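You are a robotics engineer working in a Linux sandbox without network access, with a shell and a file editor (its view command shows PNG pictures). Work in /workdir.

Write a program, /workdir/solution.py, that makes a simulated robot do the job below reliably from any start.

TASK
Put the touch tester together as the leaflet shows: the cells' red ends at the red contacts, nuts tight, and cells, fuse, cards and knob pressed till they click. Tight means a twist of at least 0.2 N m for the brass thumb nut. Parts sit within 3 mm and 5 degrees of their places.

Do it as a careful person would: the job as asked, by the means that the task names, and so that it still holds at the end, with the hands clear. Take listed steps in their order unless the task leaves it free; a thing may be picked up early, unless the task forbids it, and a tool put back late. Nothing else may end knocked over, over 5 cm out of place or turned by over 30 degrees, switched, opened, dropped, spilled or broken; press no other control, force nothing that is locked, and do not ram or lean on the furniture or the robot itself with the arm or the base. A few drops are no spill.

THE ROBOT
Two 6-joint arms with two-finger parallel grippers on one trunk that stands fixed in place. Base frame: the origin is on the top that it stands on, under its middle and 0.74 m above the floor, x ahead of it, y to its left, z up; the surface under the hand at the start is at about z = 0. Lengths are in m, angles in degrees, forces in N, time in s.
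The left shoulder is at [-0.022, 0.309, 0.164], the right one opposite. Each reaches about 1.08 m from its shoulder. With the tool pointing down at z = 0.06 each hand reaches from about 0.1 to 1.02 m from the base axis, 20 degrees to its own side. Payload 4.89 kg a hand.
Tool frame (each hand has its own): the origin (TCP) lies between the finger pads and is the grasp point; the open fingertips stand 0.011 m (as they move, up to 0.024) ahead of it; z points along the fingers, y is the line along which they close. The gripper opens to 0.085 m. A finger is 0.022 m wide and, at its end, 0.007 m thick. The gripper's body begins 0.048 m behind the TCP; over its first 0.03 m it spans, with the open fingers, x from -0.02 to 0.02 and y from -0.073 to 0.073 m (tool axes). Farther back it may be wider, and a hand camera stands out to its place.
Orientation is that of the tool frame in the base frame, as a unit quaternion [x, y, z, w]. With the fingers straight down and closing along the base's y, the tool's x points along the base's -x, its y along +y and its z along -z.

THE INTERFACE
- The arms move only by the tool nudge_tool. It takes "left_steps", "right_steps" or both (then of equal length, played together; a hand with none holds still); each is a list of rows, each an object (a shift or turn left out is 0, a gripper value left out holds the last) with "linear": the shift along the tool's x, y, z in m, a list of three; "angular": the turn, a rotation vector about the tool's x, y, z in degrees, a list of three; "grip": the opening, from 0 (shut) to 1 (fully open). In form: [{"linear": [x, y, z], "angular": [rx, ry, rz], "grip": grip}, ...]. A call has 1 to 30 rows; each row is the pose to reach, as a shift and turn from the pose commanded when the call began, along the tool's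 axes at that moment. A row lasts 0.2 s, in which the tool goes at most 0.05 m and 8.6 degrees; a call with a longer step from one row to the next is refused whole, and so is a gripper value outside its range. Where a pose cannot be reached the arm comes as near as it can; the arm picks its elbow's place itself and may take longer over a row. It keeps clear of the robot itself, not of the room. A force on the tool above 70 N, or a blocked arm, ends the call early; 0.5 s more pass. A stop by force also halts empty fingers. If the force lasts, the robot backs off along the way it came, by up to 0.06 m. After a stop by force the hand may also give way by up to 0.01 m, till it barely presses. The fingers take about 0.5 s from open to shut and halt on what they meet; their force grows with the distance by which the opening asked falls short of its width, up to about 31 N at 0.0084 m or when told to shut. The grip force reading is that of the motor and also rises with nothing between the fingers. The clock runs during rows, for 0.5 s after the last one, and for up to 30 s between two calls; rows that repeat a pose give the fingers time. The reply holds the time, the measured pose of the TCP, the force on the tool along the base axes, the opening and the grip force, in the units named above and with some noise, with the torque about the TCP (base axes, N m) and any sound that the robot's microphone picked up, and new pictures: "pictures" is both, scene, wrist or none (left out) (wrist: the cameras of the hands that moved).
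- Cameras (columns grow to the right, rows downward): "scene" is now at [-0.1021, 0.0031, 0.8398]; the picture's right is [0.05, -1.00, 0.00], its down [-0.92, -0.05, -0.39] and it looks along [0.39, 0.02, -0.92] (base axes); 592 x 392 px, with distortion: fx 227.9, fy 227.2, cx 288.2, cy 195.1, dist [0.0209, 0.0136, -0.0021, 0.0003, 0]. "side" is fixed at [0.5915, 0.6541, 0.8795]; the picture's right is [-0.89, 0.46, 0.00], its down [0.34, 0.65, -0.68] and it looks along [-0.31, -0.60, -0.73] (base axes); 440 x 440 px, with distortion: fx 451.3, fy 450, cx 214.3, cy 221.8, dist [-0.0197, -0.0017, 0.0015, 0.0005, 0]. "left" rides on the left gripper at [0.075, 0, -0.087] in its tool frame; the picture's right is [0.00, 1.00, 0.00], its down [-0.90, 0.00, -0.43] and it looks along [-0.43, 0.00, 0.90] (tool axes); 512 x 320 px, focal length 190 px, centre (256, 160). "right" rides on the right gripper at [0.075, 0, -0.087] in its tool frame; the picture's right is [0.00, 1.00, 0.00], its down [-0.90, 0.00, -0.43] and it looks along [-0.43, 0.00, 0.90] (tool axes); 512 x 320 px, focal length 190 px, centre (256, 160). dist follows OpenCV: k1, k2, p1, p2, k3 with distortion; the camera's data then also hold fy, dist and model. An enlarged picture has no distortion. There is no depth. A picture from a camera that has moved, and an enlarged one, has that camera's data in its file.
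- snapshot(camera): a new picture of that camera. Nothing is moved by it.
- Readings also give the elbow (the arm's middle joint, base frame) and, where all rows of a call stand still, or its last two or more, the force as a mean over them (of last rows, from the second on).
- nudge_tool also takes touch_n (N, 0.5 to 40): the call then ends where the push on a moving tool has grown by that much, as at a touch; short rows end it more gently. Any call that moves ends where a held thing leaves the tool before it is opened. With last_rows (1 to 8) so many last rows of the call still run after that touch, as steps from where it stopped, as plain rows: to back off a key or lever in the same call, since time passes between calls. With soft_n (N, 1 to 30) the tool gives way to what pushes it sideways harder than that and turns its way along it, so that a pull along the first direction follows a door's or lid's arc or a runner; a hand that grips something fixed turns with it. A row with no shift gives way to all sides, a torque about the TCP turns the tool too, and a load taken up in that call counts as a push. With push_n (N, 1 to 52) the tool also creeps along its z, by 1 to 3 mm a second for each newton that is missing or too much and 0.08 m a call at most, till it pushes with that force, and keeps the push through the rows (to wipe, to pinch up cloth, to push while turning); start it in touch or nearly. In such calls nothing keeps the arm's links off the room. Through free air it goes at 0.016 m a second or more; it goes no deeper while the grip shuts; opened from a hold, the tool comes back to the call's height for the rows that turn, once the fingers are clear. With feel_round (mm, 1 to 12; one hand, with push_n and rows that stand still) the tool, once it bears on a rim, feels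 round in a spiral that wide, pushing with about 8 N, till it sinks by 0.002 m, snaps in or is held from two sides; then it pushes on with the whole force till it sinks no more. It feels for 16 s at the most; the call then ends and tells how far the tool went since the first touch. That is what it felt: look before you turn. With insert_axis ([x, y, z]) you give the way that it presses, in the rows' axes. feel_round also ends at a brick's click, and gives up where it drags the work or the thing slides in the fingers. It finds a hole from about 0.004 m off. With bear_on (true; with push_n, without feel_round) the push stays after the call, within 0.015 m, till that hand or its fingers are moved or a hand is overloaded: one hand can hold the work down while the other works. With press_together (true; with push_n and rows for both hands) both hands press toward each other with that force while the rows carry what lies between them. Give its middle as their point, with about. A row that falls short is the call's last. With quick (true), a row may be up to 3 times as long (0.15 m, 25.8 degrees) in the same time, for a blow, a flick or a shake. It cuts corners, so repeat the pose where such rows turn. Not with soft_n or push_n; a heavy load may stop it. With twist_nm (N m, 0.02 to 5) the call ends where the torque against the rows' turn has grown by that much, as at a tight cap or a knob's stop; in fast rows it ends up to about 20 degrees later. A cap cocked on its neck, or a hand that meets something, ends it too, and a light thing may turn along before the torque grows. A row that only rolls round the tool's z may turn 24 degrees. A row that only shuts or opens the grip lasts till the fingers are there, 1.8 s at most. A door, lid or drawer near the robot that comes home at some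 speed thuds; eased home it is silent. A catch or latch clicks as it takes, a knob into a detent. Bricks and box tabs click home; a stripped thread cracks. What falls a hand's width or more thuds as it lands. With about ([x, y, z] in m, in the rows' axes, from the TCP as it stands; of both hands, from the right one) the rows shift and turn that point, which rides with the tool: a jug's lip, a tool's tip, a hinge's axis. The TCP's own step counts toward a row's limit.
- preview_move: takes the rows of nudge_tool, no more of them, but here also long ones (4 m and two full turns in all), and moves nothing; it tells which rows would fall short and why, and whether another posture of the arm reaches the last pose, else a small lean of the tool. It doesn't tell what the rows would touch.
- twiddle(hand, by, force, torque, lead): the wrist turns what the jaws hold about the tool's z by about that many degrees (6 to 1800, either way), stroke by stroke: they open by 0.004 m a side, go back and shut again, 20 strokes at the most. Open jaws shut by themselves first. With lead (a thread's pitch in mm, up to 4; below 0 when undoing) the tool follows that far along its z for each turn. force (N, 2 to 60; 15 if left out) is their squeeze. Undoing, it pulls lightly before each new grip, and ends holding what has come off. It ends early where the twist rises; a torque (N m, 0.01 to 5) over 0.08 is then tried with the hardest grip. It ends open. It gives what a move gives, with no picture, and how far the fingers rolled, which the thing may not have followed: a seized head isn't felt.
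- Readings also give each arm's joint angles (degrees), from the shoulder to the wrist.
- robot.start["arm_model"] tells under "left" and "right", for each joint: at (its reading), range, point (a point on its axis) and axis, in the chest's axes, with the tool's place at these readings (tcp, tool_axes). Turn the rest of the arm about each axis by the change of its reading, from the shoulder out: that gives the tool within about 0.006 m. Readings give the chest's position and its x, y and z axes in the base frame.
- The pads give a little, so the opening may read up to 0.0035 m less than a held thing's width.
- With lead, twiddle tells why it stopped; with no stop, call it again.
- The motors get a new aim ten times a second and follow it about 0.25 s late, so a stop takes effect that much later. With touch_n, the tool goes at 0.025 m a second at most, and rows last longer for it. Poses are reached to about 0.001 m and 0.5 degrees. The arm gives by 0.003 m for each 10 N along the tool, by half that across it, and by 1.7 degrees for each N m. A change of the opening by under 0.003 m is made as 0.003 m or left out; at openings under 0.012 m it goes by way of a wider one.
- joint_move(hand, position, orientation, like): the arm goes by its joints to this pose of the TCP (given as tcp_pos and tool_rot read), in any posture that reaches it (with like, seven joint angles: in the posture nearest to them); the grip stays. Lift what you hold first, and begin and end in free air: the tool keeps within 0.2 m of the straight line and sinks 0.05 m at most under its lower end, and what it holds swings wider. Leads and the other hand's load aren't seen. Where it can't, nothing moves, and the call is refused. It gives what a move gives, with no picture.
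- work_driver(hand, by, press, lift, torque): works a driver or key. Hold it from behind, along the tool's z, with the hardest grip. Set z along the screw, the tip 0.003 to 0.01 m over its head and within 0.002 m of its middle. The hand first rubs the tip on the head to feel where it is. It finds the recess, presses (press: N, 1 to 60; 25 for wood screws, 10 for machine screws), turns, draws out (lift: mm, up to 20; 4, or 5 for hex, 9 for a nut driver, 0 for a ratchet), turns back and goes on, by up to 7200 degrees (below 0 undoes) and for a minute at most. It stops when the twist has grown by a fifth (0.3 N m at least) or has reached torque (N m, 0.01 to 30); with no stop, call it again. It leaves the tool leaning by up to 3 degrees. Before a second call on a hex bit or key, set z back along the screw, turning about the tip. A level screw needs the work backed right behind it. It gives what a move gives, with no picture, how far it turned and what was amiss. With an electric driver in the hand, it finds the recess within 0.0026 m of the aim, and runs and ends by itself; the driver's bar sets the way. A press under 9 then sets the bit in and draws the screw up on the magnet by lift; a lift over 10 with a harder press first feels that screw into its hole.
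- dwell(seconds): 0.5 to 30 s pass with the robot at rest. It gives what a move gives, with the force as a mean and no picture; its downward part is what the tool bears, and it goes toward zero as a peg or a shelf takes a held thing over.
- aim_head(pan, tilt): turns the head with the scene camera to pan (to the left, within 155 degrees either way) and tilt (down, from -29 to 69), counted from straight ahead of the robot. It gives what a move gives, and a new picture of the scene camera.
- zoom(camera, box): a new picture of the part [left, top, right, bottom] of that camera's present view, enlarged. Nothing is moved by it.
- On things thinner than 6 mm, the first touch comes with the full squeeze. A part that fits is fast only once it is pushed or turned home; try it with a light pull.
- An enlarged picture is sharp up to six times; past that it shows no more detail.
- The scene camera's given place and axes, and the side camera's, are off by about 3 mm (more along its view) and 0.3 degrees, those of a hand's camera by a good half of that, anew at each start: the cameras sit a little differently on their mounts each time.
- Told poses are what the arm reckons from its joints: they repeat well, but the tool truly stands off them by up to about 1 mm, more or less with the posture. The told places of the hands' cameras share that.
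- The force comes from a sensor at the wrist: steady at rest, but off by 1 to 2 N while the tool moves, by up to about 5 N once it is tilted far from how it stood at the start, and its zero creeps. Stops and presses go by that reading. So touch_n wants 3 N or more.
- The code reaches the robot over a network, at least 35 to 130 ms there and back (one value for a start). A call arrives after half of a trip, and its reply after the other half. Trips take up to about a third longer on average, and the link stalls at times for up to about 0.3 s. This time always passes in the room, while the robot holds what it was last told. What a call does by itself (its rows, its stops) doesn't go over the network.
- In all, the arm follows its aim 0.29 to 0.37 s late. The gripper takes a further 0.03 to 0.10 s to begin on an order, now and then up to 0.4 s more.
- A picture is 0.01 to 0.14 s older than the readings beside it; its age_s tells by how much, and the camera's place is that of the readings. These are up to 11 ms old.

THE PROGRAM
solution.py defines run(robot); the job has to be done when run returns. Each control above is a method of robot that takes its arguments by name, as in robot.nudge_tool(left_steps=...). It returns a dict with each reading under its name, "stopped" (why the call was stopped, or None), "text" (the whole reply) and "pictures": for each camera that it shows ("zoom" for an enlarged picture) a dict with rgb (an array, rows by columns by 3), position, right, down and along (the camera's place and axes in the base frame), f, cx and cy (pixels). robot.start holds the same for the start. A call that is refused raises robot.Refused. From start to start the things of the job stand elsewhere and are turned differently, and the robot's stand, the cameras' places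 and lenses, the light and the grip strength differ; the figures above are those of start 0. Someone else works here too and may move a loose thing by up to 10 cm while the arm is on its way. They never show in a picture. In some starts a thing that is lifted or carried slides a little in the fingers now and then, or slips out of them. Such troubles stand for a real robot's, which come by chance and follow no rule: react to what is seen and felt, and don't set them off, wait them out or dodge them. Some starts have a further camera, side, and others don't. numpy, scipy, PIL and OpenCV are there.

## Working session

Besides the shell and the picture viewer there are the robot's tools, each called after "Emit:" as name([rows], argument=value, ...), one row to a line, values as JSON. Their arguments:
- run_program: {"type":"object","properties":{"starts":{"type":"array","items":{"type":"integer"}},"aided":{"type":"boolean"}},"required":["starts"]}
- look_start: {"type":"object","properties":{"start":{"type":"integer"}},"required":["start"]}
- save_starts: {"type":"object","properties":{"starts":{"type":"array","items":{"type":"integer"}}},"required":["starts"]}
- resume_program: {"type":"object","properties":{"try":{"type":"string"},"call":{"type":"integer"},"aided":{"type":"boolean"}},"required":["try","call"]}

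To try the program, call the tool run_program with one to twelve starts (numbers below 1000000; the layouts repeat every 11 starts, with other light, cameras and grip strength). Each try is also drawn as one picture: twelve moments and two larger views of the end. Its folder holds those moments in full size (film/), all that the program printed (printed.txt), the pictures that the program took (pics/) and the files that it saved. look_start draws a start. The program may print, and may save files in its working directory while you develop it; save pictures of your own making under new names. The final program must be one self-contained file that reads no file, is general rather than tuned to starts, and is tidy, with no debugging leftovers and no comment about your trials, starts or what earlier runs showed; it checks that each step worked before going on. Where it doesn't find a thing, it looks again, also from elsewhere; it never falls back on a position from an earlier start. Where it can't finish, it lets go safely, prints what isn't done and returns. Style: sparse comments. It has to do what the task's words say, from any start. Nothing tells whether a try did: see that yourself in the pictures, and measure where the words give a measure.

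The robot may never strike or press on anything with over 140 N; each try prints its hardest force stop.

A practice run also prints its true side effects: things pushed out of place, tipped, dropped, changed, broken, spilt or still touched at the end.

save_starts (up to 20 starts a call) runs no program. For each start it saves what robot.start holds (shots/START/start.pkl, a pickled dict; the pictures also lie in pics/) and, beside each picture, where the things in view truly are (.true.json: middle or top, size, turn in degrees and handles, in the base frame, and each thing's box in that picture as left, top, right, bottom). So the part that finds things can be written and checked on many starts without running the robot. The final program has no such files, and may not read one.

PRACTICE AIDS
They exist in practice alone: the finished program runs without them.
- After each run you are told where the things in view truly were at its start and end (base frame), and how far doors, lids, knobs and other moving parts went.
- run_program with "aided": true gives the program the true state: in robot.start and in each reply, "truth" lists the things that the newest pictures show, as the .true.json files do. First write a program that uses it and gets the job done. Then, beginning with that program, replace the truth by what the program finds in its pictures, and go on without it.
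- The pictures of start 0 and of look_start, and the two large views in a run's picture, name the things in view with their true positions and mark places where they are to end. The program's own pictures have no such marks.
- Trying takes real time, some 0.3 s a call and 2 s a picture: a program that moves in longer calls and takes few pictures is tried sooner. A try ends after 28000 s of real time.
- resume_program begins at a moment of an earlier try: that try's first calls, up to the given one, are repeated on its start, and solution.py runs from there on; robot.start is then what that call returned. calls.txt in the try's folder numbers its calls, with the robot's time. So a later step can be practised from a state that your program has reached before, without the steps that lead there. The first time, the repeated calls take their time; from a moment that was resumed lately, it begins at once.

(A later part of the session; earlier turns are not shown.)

```bash
cd /workdir && cat src/f_plan.py src/g_work.py
```

```text
# ---------------------------------------------------------------- grips and seats

RISE = 0.05
STAGING = 45
TILTS = (0, 10, -10, 20, -20, 30, -30, 38, -38, 45, 52, 60)
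PAD = np.array([p for p in grid([0, *np.arange(-11, 11.1, 0.5)], [0], np.arange(0, -37.5, -0.5))
                if math.hypot(max(abs(p[0]) - 6.5, 0), max(p[2] + 4.5, 0)) < 4.6])


class Grip:
    """The tool's pose in a part's frame. The pads close along `closing` round `centre`, reach `depth` past it
    along `inward`, and are tilted about the closing line; a positive tilt has the camera on the upper side."""

    def __init__(self, closing, inward, centre, depth, width, cost, tilt):
        level = frame(inward, np.cross(closing, inward))
        pad = PAD @ rot(EY * tilt).T
        pad[:, 2] += depth - pad[:, 2].max()
        section = pad[np.abs(pad[:, 2]) < 0.6, 0]
        pad[:, 0] -= (section.min() + section.max()) / 2
        R = level @ rot(EY * tilt)
        self.T = at(*(centre + level @ pad[0] - R[:, 2] * tip(width)), R)
        self.centre, self.width, self.cost = centre * MM, width, cost + max(0.1 * tilt, -0.4 * tilt)


def grips(*specs, tilts=TILTS):
    return [Grip(closing * k, inward, np.array(centre, float), depth, width, cost, tilt)
            for closing, inwards, centre, depth, width, cost in specs
            for inward in inwards for k in (1, -1) for tilt in tilts]


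class Fitting:
    """How a kind of part is held and put in; lengths are given in millimetres.

    turns: leave it as it is. lying: how it is laid down. giving, taking: grips for passing it from hand to hand.
    hover, entry, inside: heights above its seat at which it is clear of the tester, meets its mouth, and is surely in.
    asides: shifts of the hand that show the seat. top: where it is pressed. push: the force that leads it in."""

    def __init__(self, grips, turns, lying, hover, entry, inside, top=None, giving=(), taking=(),
                 asides=((-30, 32), (-30, -32)), push=10.0):
        self.grips, self.turns, self.lying, self.giving, self.taking = grips, turns, lying, giving, taking
        self.hover, self.entry, self.inside, self.top = hover * MM, entry * MM, inside * MM, top and top * MM
        self.asides, self.push = asides, push


FITTINGS = {
    "board": Fitting(grips((EY, [-EZ], (6, 0, 8), 4.5, 38.1, 0), (EY, [-EZ], (-22, 0, 8), 4.5, 38.1, 25),
                           (EX, [-EZ], (6, 0, 8), 3.5, 9.1, 15)),
                     turns(EZ, [0]), at(), 52, 7, 3.5, asides=((0, 25), (0, -25))),
    "cell": Fitting(grips((EY, [-EZ], (0, 0, 0), 6, 18, 0), (EY, [-EZ], (0, 0, 0), 3.5, 18, 10),
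                          (EY, [-EZ], (16, 0, 0), 5, 18, 20), (EY, [-EZ], (-16, 0, 0), 5, 18, 20),
                          (EY, [-EZ], (25, 0, 0), 4, 18, 35), (EY, [-EZ], (-25, 0, 0), 4, 18, 35),
                          (EY, [-EZ], (0, 0, 0), 1.8, 18, 45), (EX, [-EZ], (0, 0, 0), 5, 65, 30)),
                    turns(EX, range(0, 360, 15)), at(z=9), 55, 15, 7.5, top=9),
    "fuse": Fitting(grips((EY, [EX, -EX], (0, 0, 13.7), 2, 19, 0), (EY, [-EZ, EZ], (0, 0, 13.7), 4, 19, 0),
                          (EX, [-EZ, EZ], (0, 0, 13.7), 2, 4.6, 0), (EX, [EY, -EY], (0, 0, 14.5), 3, 4.6, 5),
                          (EZ, [EX, -EX], (0, 0, 9.9), 2.2, 19.85, 15)),
                    turns(EZ, (0, 180)), at(z=2.3, R=SIDEWAYS), 57, 8, 7, top=19.85, push=14,
                    giving=grips((EY, [EX, -EX], (0, 0, 2), 2.1, 19, 0), tilts=[0])
                    + grips((EY, [EZ], (0, 0, 10), 3, 19, 0), (EY, [EZ], (0, 0, 2), 2.2, 15, 20)),
                    taking=grips((EX, [-EZ], (0, 0, 17), 2.6, 4.6, 0), tilts=[0])),
    "cover": Fitting(grips((EY, [-EZ], (0, -30, 22.5), 17, 11.6, 0), (EX, [-EZ], (0, -30, 18), 12.5, 64, 40)),
                     turns(EZ, [0]), at(), 34, 16, 9, asides=((0, 100), (0, -100), (-110, 0))),
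    "nut": Fitting(grips((EY, [-EZ], (0, 0, 9.5), 5.5, 25.4, 0)), turns(EZ, range(0, 360, 15)), at(), 30, 12.5, 8.5,
                   giving=grips((EY, [EZ], (0, 0, 7.5), 2.5, 25.4, 0))
                   + grips((EY, [EX], (0, 0, -2), 4, 25.4, 0), tilts=[0]),
                   taking=grips((EX, [-EZ], (0, 0, 10.5), 3, 25.4, 0), tilts=[0])),
    "card": Fitting(grips((EX, [-EZ], (0, 0, 34), 6, 8.1, 0), (EX, [EY, -EY, EZ], (0, 0, 35), 4, 8.1, 20),
                          (EY, [-EZ, EZ], (0, 0, 34), 6, 30, 20), (EY, [EX, -EX], (0, 0, 34), 3, 30, 20)),
                    turns(EZ, (0, 180)), at(z=4.05, R=SIDEWAYS), 55, 19, 9, top=42, push=14,
                    giving=grips((EY, [EX, -EX], (0, 0, 22), 3, 30, 0), tilts=[0]),
                    taking=grips((EX, [-EZ], (0, 0, 38), 3, 8.1, 0), tilts=[0])),
    "knob": Fitting(grips((EY, [-EZ], (0, 0, 9), 5, 21.7, 0)), turns(EZ, range(0, 360, 20)), at(), 35, 11, 9, top=16, push=14,
                    giving=grips((EY, [EZ], (0, 0, 4), 2.7, 21.7, 0))
                    + grips((EY, [EX], (0, 0, -4.5), 4, 21.7, 0), tilts=[0]),
                    taking=grips((EX, [-EZ], (0, 0, 12), 3, 21.7, 0), tilts=[0]))}


def fitting(thing):
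    return FITTINGS[thing.kind.name.split()[-1]]


def pad_points(width):
    """Points on the fingers' ends, in the tool frame."""
    rim = [(x, 0) for x in (0, 3.3, 6.5)] + [(8.2, 0.35), (9.7, 1.3), (10.65, 2.8)] + [(11, z) for z in range(5, 36, 5)]
    points = [(x, y, z) for x, z in rim for y in (0, 3.3, 6.6)]
    points += [(x, y, z) for x in (0, 3.5, 7) for y, z in ((11.55, 6.4), (13.55, 11.4), (13.55, 18), (13.55, 25))]
    points = np.array(points) * (1, 1, -1) + (0, width / 2, tip(width))
    return np.vstack([points * (i, j, 1) for i in (-1, 1) for j in (-1, 1)]) * MM


class Reach:
    """A way down to a part's pose with a grip: how awkward it is, the tool's pose there, and the opening."""

    def __init__(self, cost, T, opening, part):
        self.cost, self.T, self.opening, self.part = cost, T, opening, part


def covered(points, T, opening):
    """The share of some points that lie in the way of the fingers."""
    x, y, z = (apply(inv(T), points) / MM).T
    return np.mean((np.abs(x) < 11.5) & (np.abs(np.abs(y) - opening / 2 - 6.5) < 7.5) & (z < tip(opening) + 0.5))


def lean(T):
    return np.degrees(np.arccos(np.clip(-T[..., 2, 2], -1, 1)))


def reach(arm, thing, grip, places, rise, aboard=False):
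    """The best way in which an arm can hold a thing by a grip at one of some poses, and go `rise` straight up."""
    places = np.array(places)
    tools = places @ grip.T
    columns = np.repeat(tools[:, None], 5, axis=1)
    columns[:, :, 2, 3] += (0, 0.005, 0.012, 0.025, rise)
    joints = arm.chain.solve(columns).reshape(-1, 5, 6)
    spare = np.minimum(joints - LOWEST, HIGHEST - joints).min((1, 2))
    costs = lean(tools) * (1 if aboard else 0.4) + 60 * np.abs(tools[:, 2, 1]) + 0.03 * np.abs(joints[:, 0, 5])
    costs += 1.2 * np.maximum(0, 10 - spare) + 80 * max(0.0, math.dist(tools[0, :2, 3], arm.chain.base[:2]) - 0.62)
    good = (spare > 2) & (lean(tools) < 66) & (np.abs(tools[:, 2, 1]) < 0.55)
    best = None
    for k, play in itertools.product(np.argsort(np.where(good, costs, 1e9))[:good.sum()], (7, 4, 2.5)):
        cost, opening = costs[k] + 3 * (7 - play), min(grip.width + 2 * play, 85)
        if best and cost > best.cost - 1:
            continue
        pads = np.vstack([apply(T, pad_points(opening)) for T in columns[k, :3]] + [apply(tools[k], pad_points(grip.width))])
        if pads[:, 2].min() < -0.5 * MM or (own := arm.own_gaps(joints[k], opening, None, arm.other.at_home).min()) < 0:
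            continue
        links = arm.room_gaps(joints[k], opening, skip=(thing, Room.RESTS), pads=False).min()
        tight = min(arm.room.distance(pads, (thing, Room.RESTS, Room.TABLE)).min(), links - 1 * MM)
        if tight > 0.7 * MM and Thing(thing.kind, places[k]).distance(pads[:len(pads) // 4]).min() > 0.5 * MM:
            sunk = 0.0 if aboard else max(0.0, -arm.room.from_rests(pads).min())
            cost += 12 * np.maximum(0, 1 - np.array([tight / 0.004, own / 0.015, links / 0.012])).sum()
            cost += 20 * (sunk > 0) + 6 * sunk / MM + sum(200 * covered(bump, tools[k], opening) for bump in thing.bumps)
            if not best or cost < best.cost:
                best = Reach(cost, tools[k], opening, places[k])
    return best


class Plan:
    """One arm takes a thing and puts it at its seat, lays it down elsewhere, or passes it on at `meeting`."""

    def __init__(self, arm, grip, take, put=None, staging=False, meeting=None, cost=0.0):
        self.arm, self.grip, self.take, self.put, self.staging, self.meeting = arm, grip, take, put, staging, meeting
        self.cost = cost + grip.cost + take.cost + (put.cost if put else 0)


class Planner:
    """Ways to get a thing to a seat; `tried` counts the vain tries by arm and by arm and grip."""

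    def __init__(self, arms, thing, seat, tried):
        self.arms, self.room, self.thing, self.how = arms, arms[0].room, thing, fitting(thing)
        self.seat, self.tried, self.puts = seat, tried, {}

    def put(self, arm, grip):
        if (arm, grip) not in self.puts:
            places = shifted(self.seat, EZ * self.how.inside / 2) @ self.how.turns
            places = places[lean(places @ grip.T) < 32]
            self.puts[arm, grip] = len(places) and reach(arm, self.thing, grip, places, self.how.hover, True)
        return self.puts[arm, grip]

    def take(self, arm, grip, T):
        way = reach(arm, self.thing, grip, T @ self.how.turns, RISE)
        if way and T is self.thing.T:
            way.cost += 12 * self.tried[arm, grip] + 20 * self.tried[arm]
        return way

    def direct(self, T):
        plans = []
        for grip, arm in itertools.product(sorted(self.how.grips, key=lambda g: g.cost), self.arms):
            if grip.cost + lean(self.seat @ self.how.turns @ grip.T).min() < min([p.cost for p in plans], default=1e9) + 5:
                take = self.put(arm, grip) and self.take(arm, grip, T)
                if take:
                    plans.append(Plan(arm, grip, take, self.put(arm, grip)))
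        return plans

    def passed(self, T):
        plans = []
        for arm, grip in itertools.product(self.arms, self.how.giving):
            take = self.take(arm, grip, T)
            for second in self.how.taking if take else ():
                put = self.put(arm.other, second)
                if put and apart(grip, second):
                    plans.append(Plan(arm, grip, take, put, meeting=second, cost=20))
        return plans

    def spots(self, lying):
        """Poses in which the thing could lie clear of everything, the handiest first."""
        thing = self.thing
        lying = shifted(lying, -apply(lying, thing.kind.shape.middle) * (1, 1, 0))
        corners = apply(lying, thing.kind.shape.points)
        footprint = grid(*[np.linspace(corners[:, k].min(), corners[:, k].max(), 7) for k in (0, 1)], [0.01])
        poses = np.array([flat(p, yaw) for p in grid(np.arange(0.03, 0.43, 0.03), np.arange(-0.45, 0.5, 0.03), [0])
                          for yaw in range(0, 360, 30)])
        clear = self.room.read(self.room.vacant(thing), placed(poses, footprint)).min(1)
        radii = np.array([np.linalg.norm((poses[:, :3, 3] - arm.chain.base)[:, :2], axis=1) for arm in self.arms])
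        costs = np.maximum(0, 0.33 - radii.min(0)) + np.maximum(0, poses[:, 0, 3] - 0.35) - np.minimum(clear, 0.06)
        costs += 0.05 * np.linalg.norm(poses[:, :3, 3] - thing.middle, axis=1) + 0.02 * np.random.default_rng(0).random(len(costs))
        return poses[np.argsort(np.where(clear > 0.008, costs, 9))[:min(40, np.sum(clear > 0.008))]] @ lying

    def takes(self, T):
        plans = [Plan(arm, grip, take, staging=True) for arm in self.arms for grip in self.how.grips
                 if (take := self.take(arm, grip, T))]
        return sorted(plans, key=lambda p: p.cost)

    def staged(self, takes, limit):
        plans = []
        for spot in self.spots(self.how.lying) if takes else ():
            for first in takes[:12]:
                put = first.cost + STAGING < limit and self.take(first.arm, first.grip, shifted(spot, EZ * 0.3 * MM))
                onward = put and min(self.direct(spot) + self.passed(spot), key=lambda p: p.cost, default=None)
                if onward:
                    plans.append(Plan(first.arm, first.grip, first.take, put, staging=True, cost=STAGING + onward.cost))
                if put:
                    break
            if len(plans) > 3:
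                break
        return plans

    def berths(self, arm, grip):
        """Ways to lay down a thing that is held by a grip; at worst it topples into some rest by itself."""
        kind = self.thing.kind
        for R in [T[:3, :3] for T in (self.how.lying, *kind.rests)] + [DOWN @ grip.T[:3, :3].T]:
            yield from filter(None, (self.take(arm, grip, spot) for spot in self.spots(kind.grounded(R))))

    def plans(self):
        T = self.thing.T
        plans = self.direct(T)
        if min([p.cost for p in plans], default=1e9) > STAGING:
            plans += self.passed(T)
        limit = min([p.cost for p in plans], default=1e9)
        if limit > STAGING + 30:
            takes = self.takes(T)
            plans = plans + self.staged(takes, limit - 15) or takes
        return sorted(plans, key=lambda p: p.cost)


def apart(first, second):
    """Whether two hands can hold a thing at once."""
    between_tools = inv(first.T) @ second.T
    (a, ra), (b, rb) = gripper_balls(first.width + 8), gripper_balls(second.width + 8)
    gaps = np.linalg.norm(a[:, None] - apply(between_tools, b), axis=-1) - ra[:, None] - rb
    pads = finger_shape(first.width).distance(apply(between_tools, pad_points(second.width)))
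    return pads.min() > 1.2 * MM and min(gaps[14:].min(), gaps[:, 14:].min()) > 3 * MM


def meetings(giver, held, grip):
    """Tool poses of both hands at which the giver's load can be taken over with a grip, the best first."""
    taker = giver.other
    toward = heading(giver.chain.base - taker.chain.base)
    axes = [frame(rot(EZ * (toward + swing)) @ rot(EY * -tilt) @ -EZ, EX) @ rot(EZ * roll)
            for tilt in (20, 45, 70, 95) for swing in (-30, 0, 30) for roll in range(0, 360, 30)]
    spots = grid((0.22, 0.29, 0.36), np.arange(-0.2, 0.21, 0.1), (0.14, 0.2, 0.27))
    takers = np.array([pose(p, R) for p in spots for R in axes])
    givers = takers @ inv(grip.T) @ inv(held)
    paths = [np.stack([T, T @ at(z=-55)], 1) for T in (givers, takers)]
    joints = [arm.chain.solve(path).reshape(-1, 2, 6) for arm, path in zip((giver, taker), paths)]
    spare = np.min([np.minimum(q - LOWEST, HIGHEST - q).min((1, 2)) for q in joints], axis=0)
    costs = np.maximum(lean(givers), lean(takers)) + 2 * np.maximum(0, 20 - spare) + 200 * takers[:, 2, 3]
    costs += 20 * (giver.room.read(giver.room.bare, takers[:, :3, 3]) < 0.03)
    for k in np.argsort(np.where(spare > 4, costs, 1e9))[:min(300, np.sum(spare > 4))]:
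        hands = list(zip((giver, taker), (q[k] for q in joints), (giver.width + 8, grip.width + 8)))
        bodies = [arm.body(q[:1], width) for arm, q, width in hands]
        if all(arm.own_gaps(q, width, None, body, True).min() > 0.004 and arm.room_gaps(q, width).min() > 0.02
               for (arm, q, width), body in zip(hands, bodies[::-1])):
            yield givers[k], takers[k]


# ---------------------------------------------------------------- handling the parts

SLIDES = ((0, 0, 0), (4, 0, 0), (-4, 0, 0), (0, 5, 0), (0, 0, 9), (0, 0, -9))


class Hands(Bench):
    """Takes, carries and lets go."""

    def sharpen(self, arm, thing):
        """A last look before a grip, from the posture that will take the thing."""
        view = self.behold(arm, thing.bounds(0.008), thing)
        if not shows([view], thing.kind, thing.T):
            raise Setback(f"the {thing.kind.name} is no longer where it was")
        T, score = refine([view], thing.kind, thing.T, (3, 3, 0.1, 0.5, 0.5, 1.5), 1.8 * MM)
        if score > 0.25 and gap(T, thing.T)[0] < 4 * MM:
            thing.T = at_rest(thing.kind, T)

    def close_on(self, arm, thing, grip):
        arm.fingers(0)
        if not holds(arm, grip.width):
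            arm.fingers(min(grip.width + 14, 85))
            raise Setback(f"the {thing.kind.name} did not come between the pads")
        self.room.remove(thing, lifted=True)
        thing.bumps = []
        arm.load, arm.grasp = (thing, squared(inv(arm.T) @ thing.T, grip)), grip

    def take(self, arm, thing, grip, way):
        turn = inv(thing.T) @ way.part
        self.use(arm).fingers(way.opening)
        self.tried[arm, grip] += 1
        if not arm.go(shifted(way.T, EZ * RISE), [way.T]):
            self.tried[arm] += 1
            raise Setback(f"there is no way to the {thing.kind.name}")
        self.sharpen(arm, thing)
        thing.T = thing.T @ turn
        goal = thing.T @ grip.T
        try:
            arm.line(arm.sink(goal, (0.042, 0.034)), 0.004, hold=1, touch_n=6)
            if arm.T[2, 3] - goal[2, 3] > 2.5 * MM:
                ends = apply(arm.T, [p for p in pad_points(arm.width) if p[2] > (tip(arm.width) - 7) * MM])
                suspect = self.room.from_rests(ends) < 2 * MM
                thing.bumps.append(ends[suspect] if suspect.any() else ends)
                thing.doubts = max(0, thing.doubts) + 1
                raise Setback(f"the fingers met something beside the {thing.kind.name}")
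            self.close_on(arm, thing, grip)
        finally:
            self.lift(arm)
        still_held(arm)

    def lift(self, arm):
        """Goes straight up, or first a little aside where the load would catch on something."""
        start, options = arm.aim.copy(), [EZ * 0]
        if arm.load:
            options += [rot(EZ * a) @ EX * r for r in (0.008, 0.016, 0.028, 0.045) for a in range(0, 360, 30)]
        paths = [[shifted(start, EZ * z + k * aside) for z, k in ((0.012, 0), (0.018, 1), (RISE, 1), (0.09, 1))]
                 for aside in options]

        def room(path):
            poses = np.vstack([straight(a, b, 0.008) for a, b in zip(path, path[1:])])
            if arm.load is None or not within_limits(arm.chain.solve(poses)).all():
                return -1.0
            points = arm.balls(poses, arm.width, arm.load)[0][:, -len(arm.load[0].kind.hull):]
            return min(0.005, self.room.distance(points.reshape(-1, 3), (Room.RESTS, Room.TABLE)).min())

        path = paths[0] if room(paths[0]) > 0.002 else max(paths, key=room)
        arm.play([T for a, b in zip([start] + path, path[:3]) for T in straight(a, b, 0.008)[1:]])

    def gauge(self, arm):
        """Looks how the load really sits between the pads, where it may have slid."""
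        thing, held = still_held(arm)
        thing.T, kind = arm.T @ held, thing.kind
        view = arm.look(np.vstack([apply(thing.T, kind.hull) + (0, 0, z) for z in (0.004, -0.008)]), 1.2)
        pivot = pose(apply(held, arm.grasp.centre))
        slack = (4, 0.3, 4, 0.5, 6, 5 if len(kind.phases) > 1 else 0.5)
        fits = []
        for x, z, turn in SLIDES:
            start = view.tool @ pivot @ at(x, 0, z, rot(EY * turn)) @ inv(pivot) @ held
            T, score = refine([view], kind, start, slack, 1.5 * MM, view.tool[:3, :3], kind.shape)
            fits.append((score * agreement([view], kind, T[None])[0] ** 0.3 - 0.03 * bool(fits), T))
        score, T = max(fits, key=lambda f: f[0])
        # One picture tells little about a shift along its line of sight, unless the thing has plainly slid.
        centre = apply(T, arm.grasp.centre)
        ray, slide = unit(centre - view.eye), centre - apply(view.tool @ held, arm.grasp.centre)
        trust = np.clip(np.linalg.norm(np.cross(slide, ray)) / (2.5 * MM), 0.25, 1)
        arm.load = (thing, inv(view.tool) @ shifted(T, -(1 - trust) * (slide @ ray) * ray))
        return score

    def pass_on(self, giver, grip):
        """The other hand takes the load over."""
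        taker, (thing, held) = giver.other, giver.load
        opening = grip.width + 9
        taker.fingers(opening)
        for hold, meet in itertools.islice(meetings(giver, held, grip), 8):
            if self.use(giver).go(hold) and taker.go(meet @ at(z=-55), [meet]):
                break
        else:
            raise Setback("the hands cannot meet")
        self.gauge(giver)
        thing.T, views = giver.T @ giver.load[1], []
        for side in (-28, 28):
            spot = meet @ at(0, side, -50)
            if taker.free(spot[None])[0]:
                taker.line(spot, hold=1)
                views.append(taker.look(thing.bounds(0.006), 1.1))
                views[-1].screens.append((finger_shape(giver.width), giver.T))
        T, score = refine(views, thing.kind, thing.T, (2, 2, 2, 1, 1, 1), 2 * MM, shape=thing.kind.shape)
        if score > 0.25 and gap(T, thing.T)[0] < 4 * MM:
            thing.T = T
        goal = pose((thing.T @ grip.T)[:3, 3], meet[:3, :3])
        taker.line(goal @ at(z=-22))
        taker.line(goal, 0.004, hold=1, touch_n=4)
        taker.fingers(0)
        if not holds(taker, grip.width):
            taker.fingers(opening)
            taker.line(meet @ at(z=-55))
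            raise Setback(f"the {thing.kind.name} was missed in passing it on")
        taker.load, taker.grasp, giver.load = (thing, squared(inv(taker.T) @ thing.T, grip)), grip, None
        giver.fingers(giver.width + 9)
        giver.line(giver.aim @ at(z=-55))
        self.use(taker)

    def let_go(self, arm, opening):
        thing, held = arm.load
        thing.T = arm.T @ held
        arm.fingers(opening)
        arm.load = None
        self.room.things.append(thing)

    def lay_down(self, arm, ways):
        """Puts the load on the mat by the first of some ways that is open."""
        thing = arm.load[0]
        self.use(arm)
        way = next((w for w in itertools.islice(filter(None, ways), 6) if arm.go(shifted(w.T, EZ * RISE), [w.T])), None)
        if way is None:
            raise Setback(f"there is nowhere to lay the {thing.kind.name} down")
        self.gauge(arm)
        goal = shifted(way.T, -EZ * apply(way.T @ arm.load[1], thing.kind.hull)[:, 2].min())
        arm.line(shifted(goal, EZ * 0.022), 0.008)
        arm.line(shifted(goal, -EZ * min(0.003, max(0.0, apply(goal, pad_points(arm.width))[:, 2].min()))), 0.0015, touch_n=4)
        still_held(arm)
        self.let_go(arm, way.opening)
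        self.lift(arm)


def holds(arm, width):
    return width - min(4.0, 0.6 * width) < arm.width < width + 2


def still_held(arm):
    if not holds(arm, arm.grasp.width):
        raise Setback(f"the {arm.load[0].kind.name} slipped out of the fingers")
    return arm.load


def squared(held, grip):
    """Where a thing's pose in the tool frame ends up once the pads have centred it."""
    closing = held[:3, :3] @ grip.T[:3, 1]
    centre = apply(held, grip.centre)
    R = rot(np.degrees(np.cross(closing, EY))) @ held[:3, :3]
    return pose(centre * (1, 0, 1) - R @ grip.centre, R)
```

```bash
cd /workdir && cat src/h_job.py src/e_job.py
```

```text
# ---------------------------------------------------------------- the assembly

STEPS = [("board", BOARD_SEAT), *[("cell", at(x, y, 21)) for x, y in CELL_BAYS], ("fuse", at(0, -52, 10)),
         ("cover", COVER_SEAT), *[("nut", at(x, y, DECK)) for x, y in STUDS],
         *[(colour + " card", at(x, 30, 20)) for colour, x in zip(CARD_COLOURS, SLOTS)], ("knob", at(*SHAFT, 41))]
ROUNDS = 16
TWIST = 0.3


class Job(Hands):
    def __init__(self, robot):
        super().__init__(robot)
        self.chassis = self.worker = None
        self.unsure, self.pending = False, list(STEPS)

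    def members(self):
        return [self.chassis] + [thing for thing in self.room.things if thing.seat is not None]

    def face(self):
        """The part by which the tester is recognised."""
        return next((thing for thing in self.members() if thing.kind.name == "cover"), self.chassis)

    def move_tester(self, T):
        change = T @ inv(self.face().T)
        for thing in self.members():
            thing.T = change @ thing.T

    def planner(self, thing, seat):
        return Planner(self.arms, thing, self.chassis.T @ seat, self.tried)

    def fetch(self, thing, seat):
        """Returns the arm that holds the part ready, or None if it was laid down for a better grip."""
        plans = self.planner(thing, seat).plans()
        if not plans:
            thing.doubts += 1
            raise Setback(f"the {thing.kind.name} cannot be gripped where it lies")
        plan = plans[0]
        self.take(plan.arm, thing, plan.grip, plan.take)
        if plan.staging:
            self.lay_down(plan.arm, itertools.chain([plan.put], self.planner(thing, seat).berths(plan.arm, plan.grip)))
            return None
        if plan.meeting:
            self.pass_on(plan.arm, plan.meeting)
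            return plan.arm.other
        return plan.arm

    def regard(self, arm, thing, seat, *subjects):
        """A picture of a part's seat and the tester round it."""
        points = apply(self.chassis.T @ seat, thing.kind.shape.middle * (1, 1, 0) + ring(0, 0, thing.kind.reach + 0.035, 0, 8))
        return self.behold(arm, points, self.chassis, self.face(), *subjects)

    def register(self, views):
        """Sees exactly where the tester stands."""
        face = self.face()
        slack = (3, 3, 1.0 if len(views) > 1 else 0.05, 0.1, 0.1, 1)
        T, score = max((fit(views, face.kind.shape, face.T, slack, width) for width in (4, 9)), key=lambda f: f[1])
        if score < 0.35:
            self.unsure = True
            raise Setback("the tester is no longer where it was")
        self.move_tester(T)

    def find_tester(self):
        face, rest = self.face(), [t for t in self.room.things if t not in self.members()]
        for _ in range(3):
            arm = self.nearer(face.middle)[0]
            views = self.close_views(arm, face.middle, 0.27, arm.overview)
            for mark, T in locate(views, face.kind, rest, lambda p: math.dist(p[:2], face.middle[:2]) < 0.25, 2)[:1]:
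                if mark > 0.2:
                    self.move_tester(flat(T[:3, 3] * (1, 1, 0) + EZ * face.T[2, 3], heading(T[:3, 0])))
                    self.room.add(self.chassis, views)
                    self.unsure = False
                    return
            self.move_tester(self.search(face.kind, None, rest))
        raise Impasse("the tester cannot be made out")

    def aim_at(self, arm, way, seat):
        """Brings the load over the tester and looks past it at its seat."""
        thing, views = arm.load[0], []
        how, level = fitting(thing), frame(-EZ, way.T[:3, 0])
        for aside in (*how.asides, (0, 0)):
            spot = shifted(way.T, EZ * how.hover + level[:, :2] @ aside * MM)
            if len(views) < 2 and arm.go(spot):
                still_held(arm)
                views.append(self.regard(arm, thing, seat))
        if not views:
            raise Setback(f"there is no way to the seat of the {thing.kind.name}")
        self.register(views)
        if thing.kind.name in PIN_ENDS:
            T, score = fit(views, PIN_ENDS[thing.kind.name], self.chassis.T @ seat, (1.5, 1.5, 0.5, 0, 0, 0), 5)
            return inv(self.chassis.T) @ T if score > 0.4 and gap(T, self.chassis.T @ seat)[0] < 2 * MM else seat
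        return seat

    def insert(self, arm, place):
        """Lowers the load into its seat; False if it came down on something else."""
        thing = arm.load[0]
        how = fitting(thing)
        if not arm.go(shifted(place @ inv(arm.load[1]), EZ * how.hover)):
            raise Setback(f"there is no way to the seat of the {thing.kind.name}")
        arm.line(shifted(arm.aim, EZ * min(0.0, how.entry + 0.02 - how.hover)), 0.008, hold=1)
        self.gauge(arm)
        goal, arm.sounds = place @ inv(arm.load[1]), ""
        aim = arm.sink(goal, how.entry + np.array([0.014, 0.009, 0.004]))
        arm.line(shifted(aim, -EZ * 0.004), 0.0015, hold=1, touch_n=how.push)
        if how.inside < arm.T[2, 3] - goal[2, 3] < how.entry + 0.004 and holds(arm, arm.grasp.width):
            arm.play([arm.aim] * 4, push_n=how.push + 2, feel_round=3, insert_axis=(-arm.aim[2, :3]).tolist())
        still_held(arm)
        if arm.T[2, 3] - goal[2, 3] > how.inside:
            arm.line(shifted(arm.aim, EZ * (goal[2, 3] + how.hover - arm.aim[2, 3])), 0.006)
            return False
        return True

    def deliver(self, arm, seat):
        """Puts the load into its seat and lets go, or else lays it down again."""
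        thing = arm.load[0]
        self.use(arm)
        for _ in range(3):
            way = self.planner(thing, seat).put(arm, arm.grasp)
            if not way:
                break
            turn = pose(R=(inv(self.chassis.T @ seat) @ way.part)[:3, :3])
            exact = self.aim_at(arm, way, seat)
            if self.insert(arm, self.chassis.T @ exact @ turn):
                self.let_go(arm, way.opening)
                thing.seat, thing.T, thing.clicked = seat, self.chassis.T @ exact, "snap" in arm.sounds
                arm.line(shifted(arm.aim, EZ * 0.035), 0.008)
                self.worker = arm
                return thing
        self.lay_down(arm, self.planner(thing, seat).berths(arm, arm.grasp))
        raise Setback(f"the {thing.kind.name} would not go into its seat")

    def observe(self, thing, views):
        """Where a part stands, as a pose in its seat's frame; None if it is not seen there."""
        kind = thing.kind
        screens = [[s for s in view.screens if s[1] is not thing.T] for view in views]
        if thing is not self.face():
            self.register(views)
        for view, others in zip(views, screens):
            view.screens = others + [(t.kind.shape, t.T) for t in {self.face()} - {thing}]
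        seat, aside = self.chassis.T @ thing.seat, 2.0 if len(views) > 1 else 0.6
        T, score = max((refine(views, kind, shifted(seat, EZ * z), (aside, aside, 5, 2, 2, 5), 1.5 * MM)
                        for z in (0.0, fitting(thing).inside * 0.7)), key=lambda f: f[1])
        return inv(seat) @ T if score > 0.25 and shows(views, kind, T) else None

    def sits(self, thing, seat):
        """Whether a part stands in its seat, if not yet all the way down."""
        how, place = fitting(thing), inv(self.chassis.T @ seat) @ thing.T
        turned = min(gap(place, turn)[1] for turn in how.turns) if thing.kind.axis is None else \
            angle(place[:3, :3] @ thing.kind.axis, thing.kind.axis)
        return np.linalg.norm(place[:2, 3]) < 3 * MM and -3 * MM < place[2, 3] < how.inside + 1 * MM and \
            turned < min(8, 200 * MM / thing.kind.reach)

    def doubt(self, thing):
        """Takes a part for loose again, to be looked at first."""
        thing.seat, thing.doubts = None, -2
        raise Setback(f"the {thing.kind.name} does not seem to sit in its seat")

    def press(self, thing):
        """Presses a part home with shut fingers until it has clicked."""
        how, name = fitting(thing), thing.kind.name
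        options = [(way.cost + grip.cost + 30 * (arm is not self.worker), arm, shifted(way.T, -EZ * 2 * MM))
                   for grip in grips((EY, [-EZ], (0, 0, how.top / MM + 2), 0, 0, 0), tilts=(0, 15, -15, 28))
                   for arm in self.arms if (way := reach(arm, thing, grip, thing.T @ turns(EZ, range(0, 360, 15)), 0.04, True))]
        for _, arm, goal in sorted(options, key=lambda o: o[0])[:6]:
            self.use(arm).fingers(0)
            if arm.go(shifted(goal, EZ * 0.04), [goal]):
                break
        else:
            raise Setback(f"there is no way to press the {name}")
        self.worker, arm.sounds, goal = arm, "", inv(thing.T) @ goal
        self.register([self.regard(arm, thing, thing.seat)])
        goal = thing.T @ goal
        aim = arm.sink(goal, (0.028, 0.02))

        def feel_top():
            arm.line(shifted(aim, -EZ * 0.005), 0.001, hold=1, touch_n=4)
            return arm.T[2, 3] - goal[2, 3]

        height = feel_top()
        standing = -3.5 * MM < height < how.inside + 3 * MM
        for firm in (False, True, True) if standing else ():
            arm.line(shifted(aim, -EZ * 0.016), 0.002, touch_n=40)
            if firm:
                arm.play([arm.aim] * 12, push_n=52)
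            thing.clicked |= "snap" in arm.sounds
            arm.line(shifted(aim, EZ * (arm.T[2, 3] - goal[2, 3] + 0.006)), 0.005)
            height = feel_top()
            if thing.clicked and height < 1.8 * MM:
                break
        arm.line(shifted(aim, EZ * 0.04), 0.008)
        self.height = height
        if not standing or height < -3.5 * MM:
            self.doubt(thing)
        if height > 2.2 * MM:
            raise Setback(f"the {name} has not clicked home")

    def sweeps(self, thing):
        """Arms, upright tool poses on a nut's axis and the degrees that they can roll from there, the best first."""
        centre = apply(self.chassis.T @ thing.seat, (0, 0, (4 + tip(25.4)) * MM))
        poses = pose(centre, DOWN) @ turns(EZ, range(0, 360, 15))
        options = []
        for arm in self.arms:
            q = arm.chain.solve(poses)
            if np.isfinite(q).all():
                gaps = np.minimum(arm.own_gaps(q, 40, None, arm.other.at_home) + 0.004,
                                  arm.room_gaps(q, 40, skip=self.members(), pads=False) - 0.008)
                gaps[~within_limits(q)] = -1
                for start, stroke in itertools.product(range(24), (10, 6, 3)):
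                    window = np.arange(start - 3, start + stroke + 3) % 24
                    if gaps[window].min() > 0 and np.abs(np.diff(q[window, 5])).max() < 20:
                        worth = stroke + 100 * min(gaps[window].min(), 0.03) + 3 * (arm is self.worker)
                        options.append((worth - 0.002 * abs(q[window, 5].mean()), arm, poses[start], 15 * stroke))
        return [option[1:] for option in sorted(options, key=lambda o: -o[0])]

    def tighten(self, thing):
        """Runs a nut down its stud and tightens it."""
        for arm, start, stroke in self.sweeps(thing)[:8]:
            self.use(arm).fingers(36)
            if arm.go(shifted(start, EZ * 0.035), [start]):
                break
        else:
            raise Setback("there is no room to turn the nut")
        self.worker, start, firm = arm, inv(self.chassis.T) @ start, False
        for _ in range(14 + 2400 // stroke * (stroke < 150)):
            views = []
            for roll in (min(stroke, 90), 0):
                arm.roll_to(shifted(self.chassis.T @ start, EZ * 0.035) @ pose(R=rot(EZ * roll)))
                views.append(self.regard(arm, thing, thing.seat))
            place = self.observe(thing, views)
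            if place is None:
                self.doubt(thing)
            self.height = place[2, 3]
            if firm and place[2, 3] < 1.8 * MM:
                return
            goal = shifted(self.chassis.T @ start, self.chassis.T[:3, :3] @ np.clip(place[:3, 3], (-1, -1, 0), (1, 1, 0.007)))
            arm.line(arm.sink(goal, (0.025, 0.018)), 0.004, hold=1, touch_n=6)
            text = arm.call("twiddle", hand=arm.name, by=900 if stroke == 150 else stroke, torque=TWIST, lead=1.0)["text"]
            rolled = re.search(r"fingers rolled: *(-?[\d.]+)", text)
            firm = "rose to the torque" in text and rolled is not None and float(rolled[1]) < 30
            arm.aim = arm.T.copy()
            arm.line(shifted(arm.aim, EZ * 0.03), 0.008, width=36)
        raise Setback("the nut has not come tight on the cover")

    def finish(self, thing):
        if fitting(thing).top:
            self.press(thing)
        elif thing.kind.name == "nut":
            self.tighten(thing)
        elif self.worker:
            place = self.observe(thing, [self.regard(self.worker, thing, thing.seat)])
            if place is None or np.linalg.norm(place[:3, 3]) > 2.8 * MM or gap(place, np.eye(4))[1] > 2.5:
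                self.doubt(thing)

    def recover(self):
        """Notes what has left the fingers."""
        for arm in self.arms:
            arm.pause()
            if arm.load and not holds(arm, arm.grasp.width):
                thing, held = arm.load
                self.last_seen[thing.kind.name] = apply(arm.T @ held, thing.kind.shape.middle)
                arm.load = None

    def place(self, name, seat):
        """Gets a part into its seat and returns it; None if it has only been brought nearer to that."""
        arm = next((a for a in self.arms if a.load), None)
        if arm is None:
            thing = self.find(name)
            if self.sits(thing, seat):
                thing.seat, thing.T, self.worker = seat, self.chassis.T @ seat, None
                return thing
            arm = self.fetch(thing, seat)
        return arm and self.deliver(arm, seat)

    def install(self, name, seat):
        self.tried.clear()
        for _ in range(ROUNDS):
            try:
                if self.unsure:
                    self.find_tester()
                thing = next((t for t in self.room.things if t.seat is seat), None) or self.place(name, seat)
                if thing:
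                    return self.finish(thing)
            except Setback as setback:
                print(f"Trying again: {setback}.")
                self.recover()
        raise Impasse(f"the {name} could not be fitted")

    def assemble(self):
        self.prepare()
        self.survey()
        self.chassis = self.find("chassis")
        while self.pending:
            self.install(*self.pending[0])
            self.pending.pop(0)

    def withdraw(self):
        """Lets go of anything still held and takes both hands away."""
        self.recover()
        for arm in self.arms * 2:
            try:
                if arm.load:
                    self.lay_down(arm, self.planner(arm.load[0], np.eye(4)).berths(arm, arm.grasp))
                self.park(arm)
            except Setback as setback:
                print(f"In leaving: {setback}.")
                self.recover()


def run(robot):
    job = Job(robot)
    try:
        job.assemble()
    except (Impasse, Setback, robot.Refused) as trouble:
        print(f"Stopped: {trouble}. Not fitted: {', '.join(name for name, _ in job.pending)}.")
    job.withdraw()


# ---------------------------------------------------------------- keeping track of the parts

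NUMBERS = {"cell": 2, "nut": 2}
SURVEY = ((65, 0.37), (28, 0.37), (-12, 0.35), (-52, 0.32))
SEARCH = ((92, 0.33), (72, 0.45), (46, 0.33), (8, 0.3), (-32, 0.3), (-75, 0.28))


class Bench:
    """Both arms and what they have seen."""

    def __init__(self, robot):
        self.room = Room()
        self.arms = [Arm(robot, name, self.room) for name in ("left", "right")]
        self.arms[0].other, self.arms[1].other = self.arms[::-1]
        self.refuted, self.last_seen, self.tried = [], {}, collections.Counter()

    def park(self, arm):
        return gap(arm.aim, arm.home)[0] < 0.01 or arm.go(arm.home)

    def use(self, arm):
        """Gets the other arm out of the way."""
        self.park(arm.other)
        return arm

    def prepare(self):
        for arm in self.arms:
            arm.line(shifted(arm.aim, EZ * max(0.01, 0.36 - arm.aim[2, 3])), 0.04)
        for arm in sorted(self.arms, key=lambda a: abs(a.T[1, 3])):
            self.park(arm)
        for arm in self.arms:
            arm.calibrate()
            arm.fingers(85)

    def sweep(self, arm, stops, height=0.33):
        """Overviews from stops (bearing, radius) round the arm's foot."""
        views = []
        for bearing, radius in stops:
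            out, side = (rot(EZ * (bearing + a)) @ EX * arm.chain.flip for a in (0, 90 if bearing < 0 else -90))
            spot = pose(arm.chain.base * (1, 1, 0) + out * radius + EZ * height, frame(-EZ, side))
            if self.use(arm).free(spot[None], 0.02)[0] and arm.go(spot):
                views.append(arm.overview())
        if arm.mat is None and views:
            arm.mat = mat_colour(views)
            for view in views:
                paint(view, arm.mat)
        return views

    def survey(self):
        left, right = self.arms
        views = self.sweep(left, SURVEY[::-1]) + self.sweep(right, SURVEY[:3])
        self.room.chart(views)
        self.room.outline()
        views += self.sweep(right, SURVEY[3:])
        self.room.chart(views[-1:])
        for view in views:
            view.screens += self.room.backdrop()
            blank(view)
        for kind in KINDS.values():
            for T in self.room.credible(locate(views, kind, self.room.things, self.room.open, 5))[:NUMBERS.get(kind.name, 1)]:
                self.room.add(Thing(kind, at_rest(kind, T)))

    def behold(self, arm, points, *subjects):
        """A picture of some points, with all but its subjects that may hide them as screens."""
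        view = arm.look(points, 1.1)
        view.screens += [(t.kind.shape, t.T) for t in self.room.things
                         if t not in subjects and math.dist(t.middle, points.mean(0)) < t.kind.reach + 0.15]
        if arm.load:
            view.screens.append((arm.load[0].kind.shape, view.tool @ arm.load[1]))
        return view

    def close_views(self, arm, point, distance, shoot):
        """Two pictures of a place from different sides, as far as the arm gets there."""
        views = []
        self.use(arm)
        for _ in range(2):
            if any(arm.go(spot) for spot in itertools.islice(arm.viewpoints(point, distance, [v.eye for v in views]), 5)):
                views.append(shoot())
        return views

    def inspect(self, thing, arm):
        """Finds a thing's pose from close by; False if it is not seen where it was."""
        kind, others, bounds = thing.kind, self.others(thing), thing.bounds(0.026 if thing.doubts < 0 else 0.014)
        views = self.close_views(arm, thing.middle, 0.15 + 0.8 * kind.reach, lambda: self.behold(arm, bounds, thing))
        if not views:
            return False

        def near(point):
            return math.dist(point[:2], thing.middle[:2]) < kind.reach + 0.025

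        floor = max(0.0, apply(thing.T, kind.hull)[:, 2].min() - 0.007)
        found = [sighting(views, kind, thing.T), *locate(views, kind, others, near, 2, floor)]
        if thing.doubts or max(mark for mark, _ in found) < 0.3:
            found += locate(views, kind, others, near, 2, floor, tumbled=True)
        mark, T = max(found, key=lambda s: s[0])
        if mark < 0.22 or not shows(views, kind, T):
            return False
        thing.T = at_rest(kind, T)
        self.room.add(thing, views)
        return True

    def others(self, thing):
        return [t for t in self.room.things if t is not thing]

    def nearer(self, point):
        """The arms with empty hands, the one nearer to a point first."""
        return sorted((arm for arm in self.arms if not arm.load), key=lambda arm: math.dist(arm.chain.base, point))

    def searches(self, near):
        """Sets of pictures that look ever farther for a thing last seen near a point."""
        for arm in self.nearer(near)[:1] if near is not None else ():
            yield self.close_views(arm, near * (1, 1, 0), 0.28, arm.overview)
        for stops, height in ((SURVEY, 0.33), (SEARCH, 0.27)):
            yield [view for arm in self.arms if not arm.load for view in self.sweep(arm, stops, height)]

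    def search(self, kind, near, known):
        """Looks for a thing that is missing, and returns its rough pose."""
        def possible(point):
            return self.room.open(point) and sum(name == kind.name and math.dist(p[:2], point[:2]) < 0.015
                                                 for name, p in self.refuted) < 2

        for views in self.searches(near):
            self.room.chart(views)
            for view in views:
                view.screens += [(t.kind.shape, t.T) for t in known]
            sightings = [s for tumbled in (False, True) for s in locate(views, kind, known, possible, 4, 0.012 * tumbled, tumbled)]
            for T in self.room.credible(sightings):
                return at_rest(kind, T)
        raise Impasse(f"the {kind.name} cannot be found")

    def lose(self, thing):
        self.room.remove(thing)
        self.last_seen[thing.kind.name] = thing.middle

    def find(self, name):
        """A loose thing of a kind with its exact pose; one that has gone astray comes first."""
        kind = KINDS[name]
        for _ in range(5):
            loose = [t for t in self.room.things if t.kind is kind and t.seat is None]
            if name in self.last_seen or not loose:
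                thing = Thing(kind, self.search(kind, self.last_seen.pop(name, None), self.room.things))
                thing.doubts = -2
                self.room.add(thing)
            else:
                thing = min(loose, key=lambda t: t.doubts)
            if any(self.inspect(thing, arm) for arm in self.nearer(thing.middle)):
                return thing
            self.refuted.append((name, thing.middle))
            self.lose(thing)
        raise Setback(f"the {name} cannot be made out")
```

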